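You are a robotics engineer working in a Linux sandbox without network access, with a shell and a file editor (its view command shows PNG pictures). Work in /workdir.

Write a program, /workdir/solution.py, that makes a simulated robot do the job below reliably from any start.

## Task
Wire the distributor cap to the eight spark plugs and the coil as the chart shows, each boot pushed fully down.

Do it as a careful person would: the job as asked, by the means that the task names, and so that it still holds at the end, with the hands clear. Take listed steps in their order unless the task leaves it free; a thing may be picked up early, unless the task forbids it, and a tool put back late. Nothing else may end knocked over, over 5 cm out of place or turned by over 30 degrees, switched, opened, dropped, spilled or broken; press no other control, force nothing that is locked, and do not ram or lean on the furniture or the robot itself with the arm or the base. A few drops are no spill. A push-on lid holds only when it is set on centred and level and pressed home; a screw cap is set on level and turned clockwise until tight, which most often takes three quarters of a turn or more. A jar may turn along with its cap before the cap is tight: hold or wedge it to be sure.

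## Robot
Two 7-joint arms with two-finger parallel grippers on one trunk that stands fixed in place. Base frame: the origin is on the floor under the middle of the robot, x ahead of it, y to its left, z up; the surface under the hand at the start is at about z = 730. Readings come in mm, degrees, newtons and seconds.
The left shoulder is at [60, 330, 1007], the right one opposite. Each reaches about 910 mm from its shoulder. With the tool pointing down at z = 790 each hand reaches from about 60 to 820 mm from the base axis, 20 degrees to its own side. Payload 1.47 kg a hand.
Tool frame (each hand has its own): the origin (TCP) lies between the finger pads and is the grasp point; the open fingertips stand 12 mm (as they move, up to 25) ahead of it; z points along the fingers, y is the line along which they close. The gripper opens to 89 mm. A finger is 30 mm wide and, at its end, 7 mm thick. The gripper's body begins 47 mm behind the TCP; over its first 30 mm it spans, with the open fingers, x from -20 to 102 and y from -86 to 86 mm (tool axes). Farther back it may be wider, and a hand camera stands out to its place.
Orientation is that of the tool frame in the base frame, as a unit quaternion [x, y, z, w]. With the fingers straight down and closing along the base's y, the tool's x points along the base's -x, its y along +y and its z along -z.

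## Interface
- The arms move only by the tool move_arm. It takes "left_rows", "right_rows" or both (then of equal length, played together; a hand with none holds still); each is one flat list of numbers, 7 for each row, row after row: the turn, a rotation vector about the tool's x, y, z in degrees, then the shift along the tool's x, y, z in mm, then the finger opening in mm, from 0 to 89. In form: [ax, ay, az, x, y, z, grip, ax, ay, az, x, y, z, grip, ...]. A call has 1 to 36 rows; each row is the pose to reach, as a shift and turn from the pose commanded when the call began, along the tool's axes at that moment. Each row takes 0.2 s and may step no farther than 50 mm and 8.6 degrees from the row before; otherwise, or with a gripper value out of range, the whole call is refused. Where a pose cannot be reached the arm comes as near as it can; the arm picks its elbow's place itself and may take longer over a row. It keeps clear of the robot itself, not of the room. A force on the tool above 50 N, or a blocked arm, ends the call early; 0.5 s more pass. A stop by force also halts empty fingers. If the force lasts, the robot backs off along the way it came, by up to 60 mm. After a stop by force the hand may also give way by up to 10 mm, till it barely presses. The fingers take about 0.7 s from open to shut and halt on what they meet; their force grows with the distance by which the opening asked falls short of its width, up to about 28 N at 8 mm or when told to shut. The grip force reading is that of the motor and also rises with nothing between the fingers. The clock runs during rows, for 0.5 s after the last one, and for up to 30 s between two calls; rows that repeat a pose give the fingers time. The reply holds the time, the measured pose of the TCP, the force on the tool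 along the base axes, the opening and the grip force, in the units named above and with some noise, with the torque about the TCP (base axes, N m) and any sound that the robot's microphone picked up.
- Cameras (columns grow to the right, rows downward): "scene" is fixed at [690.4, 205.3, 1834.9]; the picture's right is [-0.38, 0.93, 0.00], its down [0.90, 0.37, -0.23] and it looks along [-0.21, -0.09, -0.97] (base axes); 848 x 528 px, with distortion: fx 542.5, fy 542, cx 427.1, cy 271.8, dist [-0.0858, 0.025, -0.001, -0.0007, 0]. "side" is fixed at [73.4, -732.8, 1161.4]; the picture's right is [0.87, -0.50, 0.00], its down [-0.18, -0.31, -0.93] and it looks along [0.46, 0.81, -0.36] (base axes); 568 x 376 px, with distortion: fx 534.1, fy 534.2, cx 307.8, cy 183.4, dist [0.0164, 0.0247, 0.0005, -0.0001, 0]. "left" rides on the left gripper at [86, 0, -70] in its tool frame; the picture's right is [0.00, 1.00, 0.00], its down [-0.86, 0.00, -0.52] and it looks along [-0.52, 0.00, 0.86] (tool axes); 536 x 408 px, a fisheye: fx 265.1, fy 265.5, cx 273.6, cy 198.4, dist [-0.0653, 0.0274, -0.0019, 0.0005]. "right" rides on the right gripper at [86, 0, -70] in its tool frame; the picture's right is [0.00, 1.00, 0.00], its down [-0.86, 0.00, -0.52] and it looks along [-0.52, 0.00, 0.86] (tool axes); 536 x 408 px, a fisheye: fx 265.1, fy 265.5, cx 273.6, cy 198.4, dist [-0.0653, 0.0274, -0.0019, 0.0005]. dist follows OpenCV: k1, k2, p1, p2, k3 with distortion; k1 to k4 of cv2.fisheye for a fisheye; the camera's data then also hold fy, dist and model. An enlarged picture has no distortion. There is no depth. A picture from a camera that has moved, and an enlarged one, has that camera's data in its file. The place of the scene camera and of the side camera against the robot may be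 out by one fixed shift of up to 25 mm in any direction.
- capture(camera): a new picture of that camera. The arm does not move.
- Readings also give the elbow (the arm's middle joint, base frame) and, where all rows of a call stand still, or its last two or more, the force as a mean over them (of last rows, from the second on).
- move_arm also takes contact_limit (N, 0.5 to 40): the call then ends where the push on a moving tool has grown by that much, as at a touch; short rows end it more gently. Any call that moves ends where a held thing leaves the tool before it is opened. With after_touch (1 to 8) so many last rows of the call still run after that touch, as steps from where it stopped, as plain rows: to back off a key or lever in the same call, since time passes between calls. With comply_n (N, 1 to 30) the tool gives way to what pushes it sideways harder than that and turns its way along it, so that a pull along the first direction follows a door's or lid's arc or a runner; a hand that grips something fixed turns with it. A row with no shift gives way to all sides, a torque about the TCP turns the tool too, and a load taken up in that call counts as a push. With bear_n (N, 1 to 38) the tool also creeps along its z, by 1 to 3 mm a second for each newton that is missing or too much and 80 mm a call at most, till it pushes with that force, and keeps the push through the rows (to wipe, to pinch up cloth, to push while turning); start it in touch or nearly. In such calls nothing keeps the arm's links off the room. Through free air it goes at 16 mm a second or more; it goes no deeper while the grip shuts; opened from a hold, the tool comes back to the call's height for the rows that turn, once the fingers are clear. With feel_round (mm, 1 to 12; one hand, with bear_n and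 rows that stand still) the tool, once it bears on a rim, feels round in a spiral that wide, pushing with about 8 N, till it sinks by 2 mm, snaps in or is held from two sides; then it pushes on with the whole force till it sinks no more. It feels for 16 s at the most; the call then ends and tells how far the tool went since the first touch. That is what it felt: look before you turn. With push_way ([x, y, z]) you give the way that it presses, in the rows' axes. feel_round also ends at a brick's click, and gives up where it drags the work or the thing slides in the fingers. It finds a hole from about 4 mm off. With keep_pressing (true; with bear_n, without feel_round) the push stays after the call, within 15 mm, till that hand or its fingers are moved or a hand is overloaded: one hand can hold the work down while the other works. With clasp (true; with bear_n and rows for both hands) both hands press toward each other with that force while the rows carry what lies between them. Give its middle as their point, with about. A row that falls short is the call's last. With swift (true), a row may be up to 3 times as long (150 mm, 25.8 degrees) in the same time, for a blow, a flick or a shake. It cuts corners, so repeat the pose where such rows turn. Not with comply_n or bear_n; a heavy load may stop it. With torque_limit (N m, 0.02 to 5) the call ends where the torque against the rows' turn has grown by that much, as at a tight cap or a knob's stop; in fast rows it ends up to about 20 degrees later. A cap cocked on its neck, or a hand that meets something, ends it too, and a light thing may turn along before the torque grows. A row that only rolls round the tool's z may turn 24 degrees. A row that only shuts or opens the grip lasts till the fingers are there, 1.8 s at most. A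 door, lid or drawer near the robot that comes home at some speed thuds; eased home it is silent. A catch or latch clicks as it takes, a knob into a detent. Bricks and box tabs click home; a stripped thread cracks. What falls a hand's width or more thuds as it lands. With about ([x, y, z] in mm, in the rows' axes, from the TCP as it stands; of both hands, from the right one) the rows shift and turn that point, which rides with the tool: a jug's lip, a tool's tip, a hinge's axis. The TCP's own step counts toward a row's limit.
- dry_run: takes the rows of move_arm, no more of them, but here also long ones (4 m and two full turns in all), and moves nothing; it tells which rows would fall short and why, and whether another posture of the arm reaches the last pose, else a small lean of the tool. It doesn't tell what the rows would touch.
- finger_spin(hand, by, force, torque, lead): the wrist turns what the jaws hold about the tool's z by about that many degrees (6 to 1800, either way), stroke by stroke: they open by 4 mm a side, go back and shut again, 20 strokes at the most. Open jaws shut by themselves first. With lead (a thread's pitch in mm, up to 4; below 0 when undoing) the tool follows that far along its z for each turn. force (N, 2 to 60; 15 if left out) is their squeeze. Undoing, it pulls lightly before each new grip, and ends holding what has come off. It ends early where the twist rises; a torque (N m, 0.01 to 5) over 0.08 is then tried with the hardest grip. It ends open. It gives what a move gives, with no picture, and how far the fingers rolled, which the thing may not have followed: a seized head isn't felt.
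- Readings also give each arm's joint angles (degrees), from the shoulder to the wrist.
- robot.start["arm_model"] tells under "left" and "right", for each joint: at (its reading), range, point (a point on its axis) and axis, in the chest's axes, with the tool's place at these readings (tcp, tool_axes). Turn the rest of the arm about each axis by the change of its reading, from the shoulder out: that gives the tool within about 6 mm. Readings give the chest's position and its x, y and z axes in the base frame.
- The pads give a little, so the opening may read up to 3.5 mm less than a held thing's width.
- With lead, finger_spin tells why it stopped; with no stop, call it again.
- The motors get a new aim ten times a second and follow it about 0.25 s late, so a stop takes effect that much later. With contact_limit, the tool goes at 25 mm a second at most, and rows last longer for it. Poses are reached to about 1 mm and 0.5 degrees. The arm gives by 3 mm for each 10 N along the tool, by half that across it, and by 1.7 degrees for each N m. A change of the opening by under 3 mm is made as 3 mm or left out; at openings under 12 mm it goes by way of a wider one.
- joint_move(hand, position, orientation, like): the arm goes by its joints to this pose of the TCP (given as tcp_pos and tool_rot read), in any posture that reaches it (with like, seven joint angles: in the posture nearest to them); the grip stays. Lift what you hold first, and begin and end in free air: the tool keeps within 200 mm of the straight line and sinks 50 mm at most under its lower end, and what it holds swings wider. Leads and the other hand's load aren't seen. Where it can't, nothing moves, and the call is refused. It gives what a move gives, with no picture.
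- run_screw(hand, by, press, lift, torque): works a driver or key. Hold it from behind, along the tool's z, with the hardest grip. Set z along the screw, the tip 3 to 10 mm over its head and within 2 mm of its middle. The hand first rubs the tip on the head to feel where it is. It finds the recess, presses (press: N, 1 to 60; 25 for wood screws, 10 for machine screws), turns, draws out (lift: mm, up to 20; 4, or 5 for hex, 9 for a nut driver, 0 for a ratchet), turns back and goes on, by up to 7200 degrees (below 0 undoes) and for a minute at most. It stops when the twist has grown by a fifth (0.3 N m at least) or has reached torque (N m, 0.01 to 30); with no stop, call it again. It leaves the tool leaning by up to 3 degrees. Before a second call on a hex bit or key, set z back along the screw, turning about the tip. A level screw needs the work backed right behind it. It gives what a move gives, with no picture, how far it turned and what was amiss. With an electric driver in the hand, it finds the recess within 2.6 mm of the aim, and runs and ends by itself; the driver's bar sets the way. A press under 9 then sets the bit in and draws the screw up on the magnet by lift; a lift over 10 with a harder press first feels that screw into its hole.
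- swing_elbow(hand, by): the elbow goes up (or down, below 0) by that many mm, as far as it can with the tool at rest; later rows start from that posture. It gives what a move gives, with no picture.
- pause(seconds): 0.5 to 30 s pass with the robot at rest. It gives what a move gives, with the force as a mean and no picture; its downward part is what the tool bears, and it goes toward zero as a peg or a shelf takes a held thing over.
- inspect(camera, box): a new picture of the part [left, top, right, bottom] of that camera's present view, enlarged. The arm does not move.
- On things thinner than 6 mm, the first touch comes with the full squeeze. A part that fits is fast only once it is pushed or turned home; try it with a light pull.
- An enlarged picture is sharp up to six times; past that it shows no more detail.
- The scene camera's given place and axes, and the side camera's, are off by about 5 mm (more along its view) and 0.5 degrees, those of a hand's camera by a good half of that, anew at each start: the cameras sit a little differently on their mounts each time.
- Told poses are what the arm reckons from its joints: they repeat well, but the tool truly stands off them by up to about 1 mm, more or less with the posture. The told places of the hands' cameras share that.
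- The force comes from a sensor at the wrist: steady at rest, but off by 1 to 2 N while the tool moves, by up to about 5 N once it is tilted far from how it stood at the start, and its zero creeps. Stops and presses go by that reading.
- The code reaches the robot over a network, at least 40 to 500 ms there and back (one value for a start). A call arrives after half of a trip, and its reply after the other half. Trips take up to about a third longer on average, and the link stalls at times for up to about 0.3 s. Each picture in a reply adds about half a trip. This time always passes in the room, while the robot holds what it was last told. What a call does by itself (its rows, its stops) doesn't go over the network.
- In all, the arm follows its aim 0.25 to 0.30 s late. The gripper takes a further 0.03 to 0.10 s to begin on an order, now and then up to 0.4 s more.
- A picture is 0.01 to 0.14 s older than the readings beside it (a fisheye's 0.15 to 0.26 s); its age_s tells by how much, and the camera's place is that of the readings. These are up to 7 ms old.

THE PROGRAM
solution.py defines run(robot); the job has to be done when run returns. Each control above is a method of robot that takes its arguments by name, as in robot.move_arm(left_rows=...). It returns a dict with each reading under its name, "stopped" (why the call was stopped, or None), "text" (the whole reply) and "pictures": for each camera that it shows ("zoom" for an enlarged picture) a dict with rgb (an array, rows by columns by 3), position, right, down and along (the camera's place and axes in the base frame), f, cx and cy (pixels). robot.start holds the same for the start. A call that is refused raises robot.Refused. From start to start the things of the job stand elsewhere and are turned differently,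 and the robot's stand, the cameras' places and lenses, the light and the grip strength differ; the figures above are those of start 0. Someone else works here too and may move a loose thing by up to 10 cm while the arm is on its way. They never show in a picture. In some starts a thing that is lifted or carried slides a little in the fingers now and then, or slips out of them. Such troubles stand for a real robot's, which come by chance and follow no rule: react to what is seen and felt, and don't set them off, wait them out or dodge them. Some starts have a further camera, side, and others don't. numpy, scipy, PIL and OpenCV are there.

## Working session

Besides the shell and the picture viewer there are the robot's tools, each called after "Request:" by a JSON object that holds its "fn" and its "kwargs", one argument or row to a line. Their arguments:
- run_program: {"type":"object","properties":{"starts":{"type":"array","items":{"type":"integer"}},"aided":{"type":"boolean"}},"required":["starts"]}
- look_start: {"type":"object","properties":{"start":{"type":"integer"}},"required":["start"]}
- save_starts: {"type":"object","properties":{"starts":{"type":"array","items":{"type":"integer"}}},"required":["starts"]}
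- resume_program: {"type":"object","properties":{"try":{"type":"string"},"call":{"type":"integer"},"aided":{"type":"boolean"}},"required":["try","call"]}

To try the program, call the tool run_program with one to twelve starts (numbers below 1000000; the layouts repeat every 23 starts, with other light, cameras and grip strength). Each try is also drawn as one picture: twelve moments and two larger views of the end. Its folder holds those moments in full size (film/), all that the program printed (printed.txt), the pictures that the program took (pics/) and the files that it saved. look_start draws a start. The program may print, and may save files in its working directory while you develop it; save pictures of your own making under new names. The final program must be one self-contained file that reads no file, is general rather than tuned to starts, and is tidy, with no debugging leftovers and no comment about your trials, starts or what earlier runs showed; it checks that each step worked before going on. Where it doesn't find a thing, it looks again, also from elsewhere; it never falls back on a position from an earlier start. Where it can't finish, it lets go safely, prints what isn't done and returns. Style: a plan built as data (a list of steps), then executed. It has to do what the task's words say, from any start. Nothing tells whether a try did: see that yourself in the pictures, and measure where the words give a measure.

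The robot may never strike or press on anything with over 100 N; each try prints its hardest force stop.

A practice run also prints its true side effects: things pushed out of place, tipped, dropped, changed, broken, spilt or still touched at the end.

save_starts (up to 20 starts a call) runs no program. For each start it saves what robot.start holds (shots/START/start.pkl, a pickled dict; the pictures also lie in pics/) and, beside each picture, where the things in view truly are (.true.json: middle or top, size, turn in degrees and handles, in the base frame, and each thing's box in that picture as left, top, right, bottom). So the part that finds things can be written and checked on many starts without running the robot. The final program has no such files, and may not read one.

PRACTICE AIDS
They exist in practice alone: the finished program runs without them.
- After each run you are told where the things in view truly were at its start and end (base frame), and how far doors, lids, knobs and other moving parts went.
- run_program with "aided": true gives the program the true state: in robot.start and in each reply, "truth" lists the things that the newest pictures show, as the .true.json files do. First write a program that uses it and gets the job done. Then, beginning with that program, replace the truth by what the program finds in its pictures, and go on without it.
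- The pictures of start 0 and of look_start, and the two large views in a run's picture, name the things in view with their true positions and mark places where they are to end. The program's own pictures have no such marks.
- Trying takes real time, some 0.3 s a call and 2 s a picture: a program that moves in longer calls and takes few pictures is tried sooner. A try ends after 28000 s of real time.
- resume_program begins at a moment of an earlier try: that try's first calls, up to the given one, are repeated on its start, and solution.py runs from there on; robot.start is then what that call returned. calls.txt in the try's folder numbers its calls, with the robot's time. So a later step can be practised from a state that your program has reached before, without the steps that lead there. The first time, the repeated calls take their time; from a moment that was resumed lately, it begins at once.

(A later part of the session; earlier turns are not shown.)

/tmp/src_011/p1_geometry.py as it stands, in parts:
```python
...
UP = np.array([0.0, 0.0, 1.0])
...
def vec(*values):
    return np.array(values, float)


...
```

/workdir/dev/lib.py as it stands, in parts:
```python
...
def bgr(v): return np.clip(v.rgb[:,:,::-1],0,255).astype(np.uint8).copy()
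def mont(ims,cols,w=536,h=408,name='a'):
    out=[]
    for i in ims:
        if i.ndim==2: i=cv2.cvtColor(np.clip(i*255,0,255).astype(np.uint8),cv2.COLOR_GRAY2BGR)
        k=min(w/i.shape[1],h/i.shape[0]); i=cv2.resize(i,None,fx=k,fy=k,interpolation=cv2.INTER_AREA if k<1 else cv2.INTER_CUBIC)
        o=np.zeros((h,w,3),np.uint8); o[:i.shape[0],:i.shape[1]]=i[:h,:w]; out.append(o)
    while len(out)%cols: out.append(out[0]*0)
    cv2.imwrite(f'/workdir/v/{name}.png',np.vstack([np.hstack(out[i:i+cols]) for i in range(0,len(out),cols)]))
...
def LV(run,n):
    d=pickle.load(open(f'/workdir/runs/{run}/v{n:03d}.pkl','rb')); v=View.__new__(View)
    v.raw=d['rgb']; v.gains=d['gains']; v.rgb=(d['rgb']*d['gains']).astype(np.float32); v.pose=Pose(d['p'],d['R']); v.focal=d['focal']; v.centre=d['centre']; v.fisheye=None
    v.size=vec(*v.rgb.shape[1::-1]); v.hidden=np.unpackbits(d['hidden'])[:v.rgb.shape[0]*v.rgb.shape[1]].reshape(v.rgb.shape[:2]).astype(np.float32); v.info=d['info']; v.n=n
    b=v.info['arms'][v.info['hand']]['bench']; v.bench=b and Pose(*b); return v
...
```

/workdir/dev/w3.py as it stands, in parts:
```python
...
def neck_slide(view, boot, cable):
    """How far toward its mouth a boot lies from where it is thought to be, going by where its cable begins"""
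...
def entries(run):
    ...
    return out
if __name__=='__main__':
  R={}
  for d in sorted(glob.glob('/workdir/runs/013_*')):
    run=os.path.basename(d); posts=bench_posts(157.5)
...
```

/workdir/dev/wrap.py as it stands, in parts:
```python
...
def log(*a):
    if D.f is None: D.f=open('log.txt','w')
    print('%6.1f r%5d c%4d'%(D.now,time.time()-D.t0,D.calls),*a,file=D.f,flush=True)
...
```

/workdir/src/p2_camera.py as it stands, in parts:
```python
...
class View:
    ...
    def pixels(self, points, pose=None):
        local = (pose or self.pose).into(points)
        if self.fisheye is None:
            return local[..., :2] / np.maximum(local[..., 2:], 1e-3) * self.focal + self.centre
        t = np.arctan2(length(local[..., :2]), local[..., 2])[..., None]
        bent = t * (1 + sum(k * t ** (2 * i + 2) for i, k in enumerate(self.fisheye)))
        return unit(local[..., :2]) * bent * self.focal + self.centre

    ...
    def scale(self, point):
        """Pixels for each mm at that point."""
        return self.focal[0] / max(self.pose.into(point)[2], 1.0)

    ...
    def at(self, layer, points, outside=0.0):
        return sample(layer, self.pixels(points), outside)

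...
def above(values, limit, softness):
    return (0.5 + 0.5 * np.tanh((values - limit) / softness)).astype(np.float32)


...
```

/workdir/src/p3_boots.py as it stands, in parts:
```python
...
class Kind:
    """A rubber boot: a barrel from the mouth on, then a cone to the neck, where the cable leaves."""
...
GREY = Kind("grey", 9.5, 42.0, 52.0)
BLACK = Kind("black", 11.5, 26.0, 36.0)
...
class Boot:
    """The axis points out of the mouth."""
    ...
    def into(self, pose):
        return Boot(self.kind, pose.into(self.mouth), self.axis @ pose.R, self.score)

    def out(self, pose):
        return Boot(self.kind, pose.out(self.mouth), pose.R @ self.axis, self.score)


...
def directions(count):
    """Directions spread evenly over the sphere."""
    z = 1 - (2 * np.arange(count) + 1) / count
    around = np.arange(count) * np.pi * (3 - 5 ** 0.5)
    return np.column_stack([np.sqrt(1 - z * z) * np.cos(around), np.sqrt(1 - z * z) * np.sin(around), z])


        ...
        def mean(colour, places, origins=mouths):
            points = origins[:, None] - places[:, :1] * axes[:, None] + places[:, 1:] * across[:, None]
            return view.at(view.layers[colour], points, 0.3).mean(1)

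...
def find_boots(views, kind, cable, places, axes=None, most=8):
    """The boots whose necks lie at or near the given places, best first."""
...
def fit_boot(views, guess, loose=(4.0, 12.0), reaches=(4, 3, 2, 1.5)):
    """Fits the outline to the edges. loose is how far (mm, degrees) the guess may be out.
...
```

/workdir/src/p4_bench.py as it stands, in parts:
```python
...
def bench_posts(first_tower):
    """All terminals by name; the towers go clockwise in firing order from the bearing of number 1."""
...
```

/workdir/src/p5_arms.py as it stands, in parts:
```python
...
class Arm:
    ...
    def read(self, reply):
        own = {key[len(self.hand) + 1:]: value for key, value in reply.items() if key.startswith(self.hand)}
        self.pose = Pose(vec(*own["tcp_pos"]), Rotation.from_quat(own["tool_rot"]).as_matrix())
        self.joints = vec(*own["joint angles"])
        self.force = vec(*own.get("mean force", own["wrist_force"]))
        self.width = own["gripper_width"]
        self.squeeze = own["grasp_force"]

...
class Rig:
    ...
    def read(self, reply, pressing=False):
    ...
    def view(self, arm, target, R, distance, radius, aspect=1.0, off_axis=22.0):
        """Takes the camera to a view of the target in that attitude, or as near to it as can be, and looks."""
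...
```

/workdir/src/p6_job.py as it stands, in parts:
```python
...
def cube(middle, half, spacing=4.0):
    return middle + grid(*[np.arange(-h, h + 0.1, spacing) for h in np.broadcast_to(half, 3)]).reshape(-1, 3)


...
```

View /workdir/v/a.png

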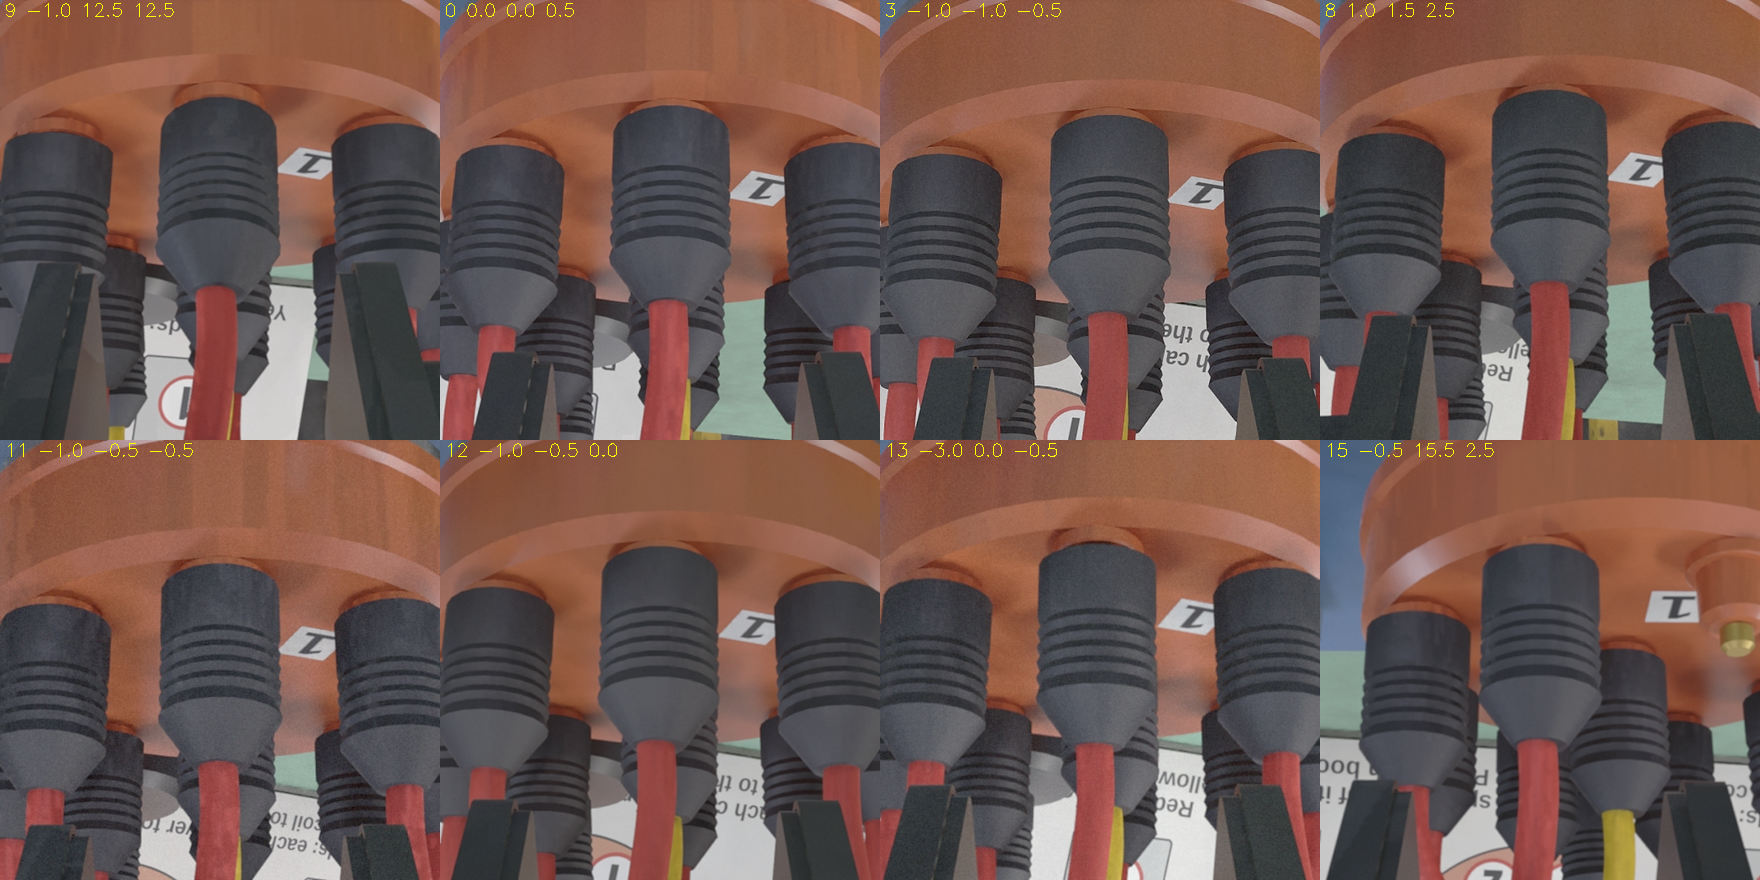

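```bash
cd /workdir && awk '/> fit tower 2/,/> fit plug 2/' runs/013_start13/log.txt | grep -v "look\|TRUTH" | grep -v "move_arm.*n1 $" | cut -c18-190; python3 - <<'E'
exec(open('/workdir/dev/w3.py').read().split("if __name__")[0])
posts=bench_posts(157.5); ims=[]; rows=[]
for d in sorted(glob.glob('/workdir/runs/013_*')):
    run=os.path.basename(d); E=entries(run)
    for i,(n,who,hand,st,post,cable,tr) in enumerate(E):
        if who=='fit' and post[:2] in('to','ce'):
            v=LV(run,n); b=Boot(BLACK,posts[post].at(81),-UP).out(v.bench); s=neck_slide(v,b,cable)[0]
            if s<=-2:
                im=bgr(v); im=cv2.resize((255*(im/255)**.7).astype(np.uint8),(300,300),interpolation=cv2.INTER_CUBIC); cv2.putText(im,f'{run[9:]} {post} {s}',(4,16),0,.6,(0,255,255),1); ims.append(im)
print(len(ims)); mont(ims[:24],6,300,300)
E
```

```text
55 > fit tower 2
56   move_arm l p[472  75 873] q[ -3   2  39 140 -65  26 -82] F[-1  0  0] w20.8 n2 
58 > enter tower 2
60   move_arm l p[471  76 858] q[ -3   4  38 140 -72  26 -76] F[-1  0  0] w22.4 n5 
60    enter tower 2 0 0 False [-0.73 -0.19 -3.58] [ 0.  -0.5  0. ] 22.4
61   move_arm l p[476  76 858] q[ -3   5  38 139 -72  26 -76] F[-1  1  0] w22.4 n10 stopped in row 9 (left hand): the force on the tool changed by as much as was asked; the 
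61    wall tower 2 1 True 4.3 [ 3.19  1.52 -3.72] [-0.5  0.   0.5] 22.4
62   move_arm l p[468  76 859] q[ -3   4  39 140 -71  26 -76] F[0 1 1] w22.4 n16 stopped in row 14 (left hand): the force on the tool changed by as much as was asked; the 
62    wall tower 2 -1 True -3.2 [-3.77 -0.77 -2.81] [0.7 0.3 1.1] 22.4
64   move_arm l p[471  80 858] q[ -4   4  38 140 -72  24 -76] F[-1  0  1] w22.4 n10 stopped in row 9 (left hand): the force on the tool changed by as much as was asked; the 
64    wall tower 2 1 True 4.4 [-1.54  3.43 -3.9 ] [ 0.1 -1.   0.7] 22.4
65   move_arm l p[472  73 857] q[ -3   5  38 139 -72  26 -76] F[-1  1  0] w22.4 n16 stopped in row 11 (left hand): the force on the tool changed by as much as was asked; the
65    wall tower 2 -1 True -1.9 [ 0.99 -2.1  -4.38] [-0.1  0.3  0. ] 22.4
66    CENTRE tower 2 along -0.2 across 1.1 [-0.42  0.64 -4.68] [ 0.  -0.4 -0.2]
66 > push_home tower 2
67    press tower 2 lag [ 0.4   0.12 -1.5 ] at [-0.78  0.43 90.82] [-1.8  0.6  3.8] tilt [0.07 0.   0.14] 22.4 
68    press tower 2 lag [-0.16  0.04 -4.5 ] at [-0.74  0.53 89.75] [-3.4  2.5  8.5] tilt [ 0.06  0.26 -0.22] 22.4 
69    press tower 2 lag [-0.44  0.74 -7.8 ] at [-0.69  0.37 89.25] [-4.2  2.6 15.2] tilt [ 0.06 -0.47 -0.11] 22.4 
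70    press tower 2 lag [ -1.98   0.86 -10.6 ] at [-0.13  0.79 88.01] [-4.   3.6 19.2] tilt [-0.24 -0.37  0.04] 22.4 
71    press tower 2 lag [ -3.18   1.48 -13.4 ] at [ 0.56  1.02 86.98] [-3.2  2.9 23.9] tilt [-0.35 -0.96  0.12] 22.4 
72    press tower 2 lag [ -4.32   2.06 -15.8 ] at [ 0.95  1.43 85.38] [-1.6  1.6 25.2] tilt [ 0.05 -0.94  0.36] 22.4 
73    press tower 2 lag [ -4.54   2.18 -19.6 ] at [ 0.73  1.39 85.11] [-4.7  3.6 33.5] tilt [-0.07 -0.69 -0.04] 22.4 
74    press tower 2 lag [ -5.38   3.3  -21.4 ] at [ 0.81  1.   84.45] [-4.6  3.2 37. ] tilt [-0.07 -0.84 -0.03] 22.4 
75    press tower 2 lag [ -6.     3.94 -23.5 ] at [ 0.39  0.87 83.98] [-4.8  3.3 39.7] tilt [-0.01 -0.58 -0.25] 22.4 
76   move_arm l p[472  77 847] q[ -2   7  37 139 -77  26 -71] F[-5  4 42] w22.4 n1  heard: snap
76    press tower 2 lag [ -6.96   4.5  -25.1 ] at [ 0.3   0.97 83.05] [-4.1  3.1 42.3] tilt [-0.09 -0.48 -0.03] 22.4 heard: snap
79 RESULT tower 2 True [-0.03  0.86  1.58]
81   move_arm l p[431  74 904] q[  2 -12  37 147 -48  24 -92] F[-1  0  0] w29.6 n4 
82 > fit_outer
82 > fit plug 2
17
```

View /workdir/v/a.png

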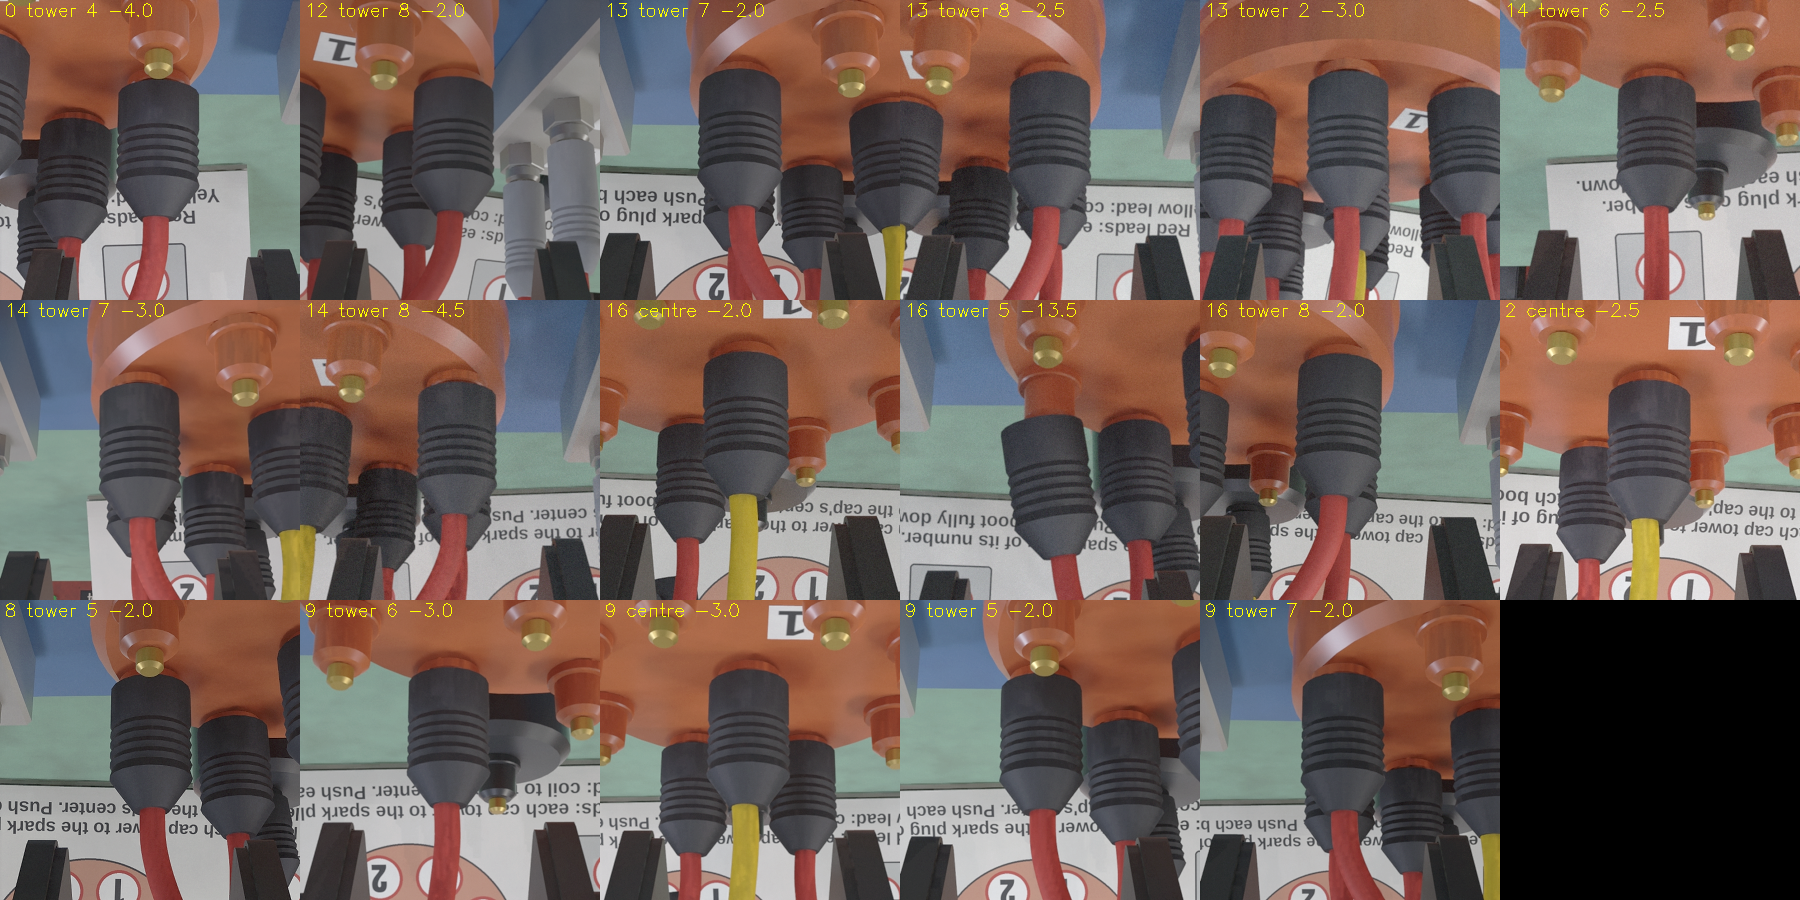

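```bash
cd /workdir && for a in "16 centre" "13 tower 6" "15 tower 4"; do set -- $a; s=$1; shift; awk "/> fit $*/,/CENTRE/" runs/013_start$s/log.txt | grep -v "look\|TRUTH" | sed 's/q\[[^]]*\]//' | cut -c22-125 | tail -12; echo; done; python3 - <<'E'
import glob,re,numpy as np
for d in sorted(glob.glob('/workdir/runs/013_*')):
    pr=[];o={}
    for l in open(d+'/log.txt'):
        m=re.search(r'press .*? at \[(.*?)\] \[(.*?)\]',l)
        if m: pr.append((float(m[1].split()[-1]),float(m[2].split()[-1]),'snap' in l))
        m=re.search(r'RESULT (\w+ ?\d?)',l)
        if m:
            i=next((i for i,p in enumerate(pr) if p[2]),None)
            if i: o.setdefault(m[1][0] if m[1][:2]!='ce' else 't',[]).append('%.0f/%.0f'%(pr[i-1][1],pr[i][1]))
            pr=[]
    print(d[-7:],*[k+': '+' '.join(v) for k,v in o.items()],sep=' | ')
E
```

```text
  enter centre 0 0 False [-0.34 -0.99 -3.16] [-0.2 -0.4  0.2] 22.8
 move_arm l p[498  11 856]  F[0 0 1] w22.8 n11 stopped in row 9 (left hand): the force on the tool chang
  wall centre 1 True 4.2 [ 3.9  -0.89 -3.36] [-0.5 -0.4  0.3] 22.8
 move_arm l p[490  14 857]  F[ 1 -1  2] w22.8 n16 stopped in row 14 (left hand): the force on the tool c
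  wall centre -1 True -4.4 [-4.73 -0.21 -2.66] [ 0.9 -0.5  0.7] 22.8
 move_arm l p[494  12 855]  F[0 0 1] w22.8 n1 
 move_arm l p[495  17 856]  F[ 0 -2  2] w22.8 n11 stopped in row 11 (left hand): the force on the tool c
  wall centre 1 True 6.1 [-0.31  4.49 -3.09] [-0.4 -1.6  0.6] 22.8
 move_arm l p[495  17 856]  F[ 0 -1  2] w22.8 n18 stopped in row 3 (left hand): the force on the tool ch
  wall centre -1 True 6.0 [-0.35  4.49 -3.06] [-0.1 -0.8  0.7] 22.8
 move_arm l p[495  17 856]  F[0 0 4] w22.8 n1 
  CENTRE centre along -0.2 across 4.5 [-0.35  4.49 -3.06] [-0.4 -0.3  2.6]

  enter tower 6 0 0 False [-0.28  0.75 -3.14] [ 0.1 -0.2 -0.1] 22.4
 move_arm l p[564  60 858]  F[-1  0  0] w22.4 n11 stopped in row 9 (left hand): the force on the tool ch
  wall tower 6 1 True 4.1 [ 3.79  0.95 -2.94] [-0.1  0.1  0.1] 22.4
 move_arm l p[556  61 858]  F[0 0 0] w22.4 n16 stopped in row 15 (left hand): the force on the tool chan
  wall tower 6 -1 True -4.7 [-5.01  0.69 -2.74] [0.7 0.2 0.4] 22.4
 move_arm l p[559  60 857]  F[-1  1  0] w22.4 n1 
 move_arm l p[561  65 858]  F[-1 -1  0] w22.4 n11 stopped in row 10 (left hand): the force on the tool c
  wall tower 6 1 True 5.1 [-0.69  5.56 -3.03] [ 0.  -0.9  0.5] 22.4
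 move_arm l p[561  64 857]  F[ 0 -1  0] w22.4 n17 stopped in row 5 (left hand): the force on the tool ch
  wall tower 6 -1 True 3.9 [-0.78  4.57 -3.68] [ 0.2 -1.3 -0.1] 22.4
 move_arm l p[560  64 857]  F[ 0 -3  1] w22.4 n1 
  CENTRE tower 6 along -1.3 across 4.8 [-1.11  4.6  -3.56] [ 0.3 -3.3  0.8]

  enter tower 4 0 0 False [-0.3   0.49 -2.6 ] [ 0.1  0.1 -0.1] 22.9
 move_arm l p[501  41 855]  F[-3  0  1] w22.9 n11 
  wall tower 4 1 False 6.3 [ 5.98 -0.08 -3.43] [-2.6 -0.2  0.4] 22.9
 move_arm l p[492  41 856]  F[0 0 1] w22.9 n18 stopped in row 16 (left hand): the force on the tool chan
  wall tower 4 -1 True -2.6 [-2.87 -0.2  -2.9 ] [0.8 0.2 0.6] 22.9
 move_arm l p[496  43 855]  F[0 0 0] w22.9 n1 
 move_arm l p[497  45 855]  F[-1 -1  1] w22.9 n11 stopped in row 8 (left hand): the force on the tool ch
  wall tower 4 1 True 2.7 [ 1.49  4.14 -3.13] [-0.2 -0.9  0.5] 22.9
 move_arm l p[496  36 855]  F[0 3 0] w22.9 n14 
  wall tower 4 -1 False -6.3 [ 1.75 -4.63 -3.  ] [0.7 2.5 0.1] 22.9
 move_arm l p[495  39 856]  F[0 0 0] w22.9 n1 
  CENTRE tower 4 along 0.2 across -2.4 [ 0.03 -2.46 -3.04] [-0.1  0.1  0. ]

_start0 | t: 21/19 17/14 12/13 16/15 22/19 12/12 22/18 21/20 25/22 | p: 22/18 23/18 26/18 21/17 26/21 25/18 21/17 25/19 | c: 20/19
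_start1
start11 | t: 19/14 20/19 14/12 13/13 12/12 16/13 10/12 13/13 15/13 | p: 23/19 27/20 37/30 26/21 32/32 37/30 24/21 26/19 | c: 15/14
start12 | t: 24/0 13/11 15/12 12/12 17/16 14/12 21/21 20/18 12/12 | p: 18/21 25/19 22/19 25/18 22/19 25/21 17/22 23/18 | c: 21/20
start13 | t: 20/15 22/20 17/14 12/14 12/12 14/14 24/25 12/12 40/42 | p: 19/21 18/20 37/33 21/18 26/22 31/28 18/21 36/29 | c: 18/18
start14 | t: 20/20 21/19 12/13 23/18 14/14 23/23 13/13 | p: 22/18 30/23 26/19 24/19 23/17 34/27 | c: 19/25
start15 | t: 18/15 20/17 15/11 16/14 21/19 21/17 13/16 17/16 | p: 18/20 18/20 25/20 19/21 26/23 28/24 18/21 | c: 33/34
start16 | t: 16/14 21/22 24/21 14/13 14/13 17/16 13/11 | p: 18/22 24/18 35/35 24/21 23/18 32/30 32/32 | c: 21/19
_start2 | t: 24/22 22/21 13/12 21/18 | p: 26/22 24/19 18/22 | c: 14/15
_start3 | t: 18/23 11/12 17/14 16/14 22/18 12/16 12/13 25/23 11/12 | p: 18/20 19/21 19/20 27/22 23/19 26/19 24/18 23/20 | c: 14/14
_start8 | t: 12/13 20/17 12/15 11/14 14/12 25/22 12/15 21/18 20/17 | p: 24/17 22/19 25/20 18/25 24/20 25/20 19/30 22/19 | c: 14/15
_start9 | t: 24/23 16/15 19/18 14/12 16/12 19/18 12/14 16/15 | p: 24/19 19/20 23/19 26/27 27/24 25/20 22/17 25/19 | c: 18/23
```

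```bash
cd /workdir && cat > dev/w4.py <<'E'
exec(open('/workdir/dev/lib.py').read())
import re
CORD = Kind("cable", 3.5, 0.0, 0.0)
def trace(views, boot, cable, table):
    """Short pieces of the cable that leaves a boot, as far as it shows; their axes point back to the boot."""
    layers = [cv2.GaussianBlur(view.layers[cable], (0, 0), 1.5 * view.scale(boot.middle)) for view in views]
    ways, point, way, pieces = directions(3000), boot.point(boot.kind.length), -boot.axis, []
    for _ in range(26):
        near = ways[ways @ way > 0.85]
        probes = point + near[:, None] * vec(7, 14, 21)[:, None]
        seen = np.min([view.at(layer, probes) for view, layer in zip(views, layers)], 0)
        fit = (seen * above(probes[..., 2], table + 1, 1.5)).mean(1)
        best = np.argmax(fit + near @ way)
        if fit[best] < 0.4:
            break
        way = near[best]
        point = point + 10 * way
        pieces.append(Boot(CORD, point, -way))
    return pieces
if __name__=='__main__':
  ims=[]
  for s,k in [(2,0),(2,1),(15,1),(11,0),(16,0),(3,1),(9,0),(13,1)]:
    run=f'013_start{s}'; L=open(f'/workdir/runs/{run}/log.txt').read()
    m=re.findall(r'> survey (\w+) red.*?look (\d+) view.*?look (\d+) view',L,re.S)[k]; vs=[LV(run,int(n)) for n in m[1:]]; E=vs[0].bench; side=1 if m[0]=='left' else -1
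    boots=[fit_boot(vs,b) for b in find_boots(vs,GREY,'red',E.out(cube(vec(-60,side*280,38),(160,200,30))),most=12)]
    im=bgr(vs[0]); t=time.time()
    for b in boots:
        if b.score<.45: continue
        P=trace(vs,b,'red',E.p[2]); print(s,k,E.into(b.middle).round(),'%.2f'%b.score,len(P),[int(round(E.into(p.mouth)[2])) for p in P])
        for p in P: cv2.circle(im,tuple(int(a+.5) for a in vs[0].pixels(p.mouth)),1,(0,255,255),-1)
    ims.append(im)
  mont(ims,3,600,445)
E
python3 dev/w4.py
```

```text
2 0 [ -31. -234.   12.] 0.92 21 [12, 12, 13, 13, 14, 16, 18, 17, 16, 15, 15, 17, 19, 22, 25, 27, 28, 28, 25, 18, 10]
2 0 [-114. -260.   12.] 0.89 26 [11, 10, 9, 8, 7, 6, 6, 5, 5, 6, 6, 6, 6, 6, 6, 5, 6, 6, 6, 6, 7, 8, 9, 10, 12, 14]
2 0 [-157. -336.   12.] 0.88 26 [12, 11, 9, 8, 6, 6, 6, 7, 7, 8, 8, 7, 6, 6, 6, 6, 6, 6, 6, 6, 7, 7, 7, 8, 10, 14]
2 0 [-111. -384.   12.] 0.91 25 [12, 10, 8, 7, 6, 6, 6, 5, 5, 5, 5, 5, 5, 5, 5, 5, 5, 6, 5, 6, 6, 6, 7, 9, 8]
2 1 [-132.  242.    9.] 0.76 26 [9, 8, 7, 5, 5, 4, 5, 4, 4, 4, 4, 4, 4, 4, 4, 4, 5, 5, 4, 4, 4, 5, 6, 7, 8, 7]
2 1 [-153.  354.    9.] 0.61 26 [10, 8, 7, 6, 5, 5, 5, 5, 5, 5, 4, 4, 4, 5, 4, 4, 4, 4, 4, 4, 4, 5, 6, 7, 8, 7]
2 1 [-119.  182.   20.] 0.66 26 [39, 44, 49, 53, 57, 61, 63, 64, 64, 65, 67, 69, 72, 74, 74, 71, 66, 60, 55, 50, 45, 42, 42, 42, 41, 38]
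15 1 [-67. 440.  11.] 0.89 24 [10, 9, 7, 6, 6, 5, 5, 5, 5, 5, 4, 4, 4, 5, 5, 4, 5, 5, 5, 5, 5, 6, 5, 3]
15 1 [ -1. 323.  11.] 0.91 15 [11, 10, 8, 6, 5, 5, 4, 5, 5, 5, 4, 4, 5, 5, 4]
15 1 [-145.  246.   11.] 0.89 26 [10, 9, 7, 6, 6, 5, 5, 5, 5, 5, 5, 5, 5, 5, 5, 4, 4, 5, 5, 5, 6, 7, 7, 8, 9, 7]
15 1 [-29. 199.  12.] 0.88 19 [12, 11, 10, 9, 7, 6, 6, 5, 5, 5, 4, 5, 5, 5, 5, 5, 6, 6, 4]
15 1 [-27. 198.  10.] 0.47 19 [14, 13, 11, 8, 6, 6, 5, 5, 5, 5, 5, 4, 4, 4, 4, 5, 5, 5, 3]
11 0 [-112. -225.    9.] 0.91 26 [8, 7, 6, 5, 4, 4, 4, 4, 4, 5, 4, 4, 4, 4, 4, 4, 4, 4, 4, 4, 5, 5, 5, 6, 7, 7]
11 0 [-172. -279.    9.] 0.86 26 [8, 7, 6, 5, 5, 4, 4, 4, 4, 4, 4, 4, 4, 4, 4, 4, 4, 4, 5, 4, 4, 5, 5, 7, 8, 6]
11 0 [ -29. -366.   21.] 0.71 21 [14, 13, 13, 13, 12, 12, 10, 9, 8, 7, 6, 5, 5, 5, 5, 4, 4, 5, 5, 5, 6]
16 0 [ -96. -274.   10.] 0.89 25 [10, 8, 6, 5, 5, 4, 4, 4, 4, 4, 4, 4, 5, 4, 4, 4, 4, 5, 5, 4, 5, 6, 6, 7, 5]
16 0 [-145. -319.    9.] 0.89 26 [9, 8, 7, 6, 5, 4, 4, 4, 4, 4, 4, 4, 4, 4, 5, 5, 5, 4, 4, 4, 4, 5, 6, 7, 8, 6]
16 0 [ -45. -369.    9.] 0.94 20 [7, 7, 6, 5, 5, 5, 4, 4, 4, 5, 4, 4, 5, 5, 4, 4, 4, 4, 6, 3]
16 0 [-116. -226.    9.] 0.87 26 [8, 7, 6, 6, 5, 5, 5, 4, 4, 5, 4, 4, 4, 4, 4, 4, 4, 4, 4, 4, 5, 5, 7, 8, 11, 8]
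3 1 [-130.  319.   11.] 0.84 26 [10, 9, 8, 6, 5, 5, 5, 4, 5, 5, 5, 5, 6, 6, 6, 6, 5, 5, 5, 5, 5, 6, 7, 9, 11, 8]
3 1 [-127.  274.   10.] 0.87 26 [10, 10, 9, 8, 6, 5, 5, 5, 5, 5, 5, 5, 5, 5, 5, 5, 5, 5, 5, 5, 6, 7, 8, 9, 11, 9]
3 1 [-150.  427.   11.] 0.81 26 [11, 10, 8, 7, 6, 5, 5, 5, 5, 5, 5, 4, 5, 5, 5, 5, 5, 5, 5, 5, 5, 6, 7, 9, 11, 8]
3 1 [-94. 206.  10.] 0.79 26 [10, 9, 9, 8, 6, 5, 5, 6, 7, 9, 11, 11, 9, 7, 6, 5, 6, 7, 9, 12, 14, 15, 16, 16, 15, 12]
9 0 [ -18. -339.    9.] 0.93 18 [9, 8, 7, 6, 5, 4, 4, 4, 4, 5, 5, 5, 5, 4, 4, 4, 4, 4]
9 0 [-105. -258.   10.] 0.91 26 [10, 8, 7, 6, 5, 5, 5, 5, 5, 5, 4, 4, 5, 4, 4, 4, 4, 5, 4, 4, 5, 5, 7, 9, 11, 8]
9 0 [ -82. -383.    9.] 0.90 23 [9, 8, 7, 6, 5, 4, 4, 4, 5, 4, 4, 4, 5, 5, 4, 4, 4, 4, 5, 5, 5, 5, 4]
9 0 [-156. -171.    9.] 0.89 26 [10, 10, 9, 7, 6, 5, 4, 4, 4, 5, 5, 4, 4, 4, 4, 5, 5, 5, 5, 5, 5, 6, 7, 9, 11, 9]
13 1 [-134.  355.   10.] 0.86 26 [10, 9, 7, 6, 5, 5, 5, 5, 5, 4, 4, 4, 4, 4, 5, 5, 5, 5, 5, 4, 5, 5, 7, 9, 11, 8]
13 1 [-132.  202.   10.] 0.87 26 [10, 10, 9, 8, 6, 5, 5, 5, 5, 5, 5, 5, 6, 6, 5, 5, 5, 5, 5, 6, 6, 7, 8, 10, 11, 9]
13 1 [-56. 272.  10.] 0.90 22 [10, 10, 8, 7, 6, 5, 5, 4, 5, 5, 5, 5, 5, 5, 5, 5, 6, 6, 6, 5, 6, 6]
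13 1 [-125.  307.   10.] 0.89 26 [10, 8, 6, 5, 5, 4, 4, 4, 4, 4, 5, 5, 5, 4, 4, 5, 5, 5, 6, 6, 6, 6, 7, 9, 11, 9]
```

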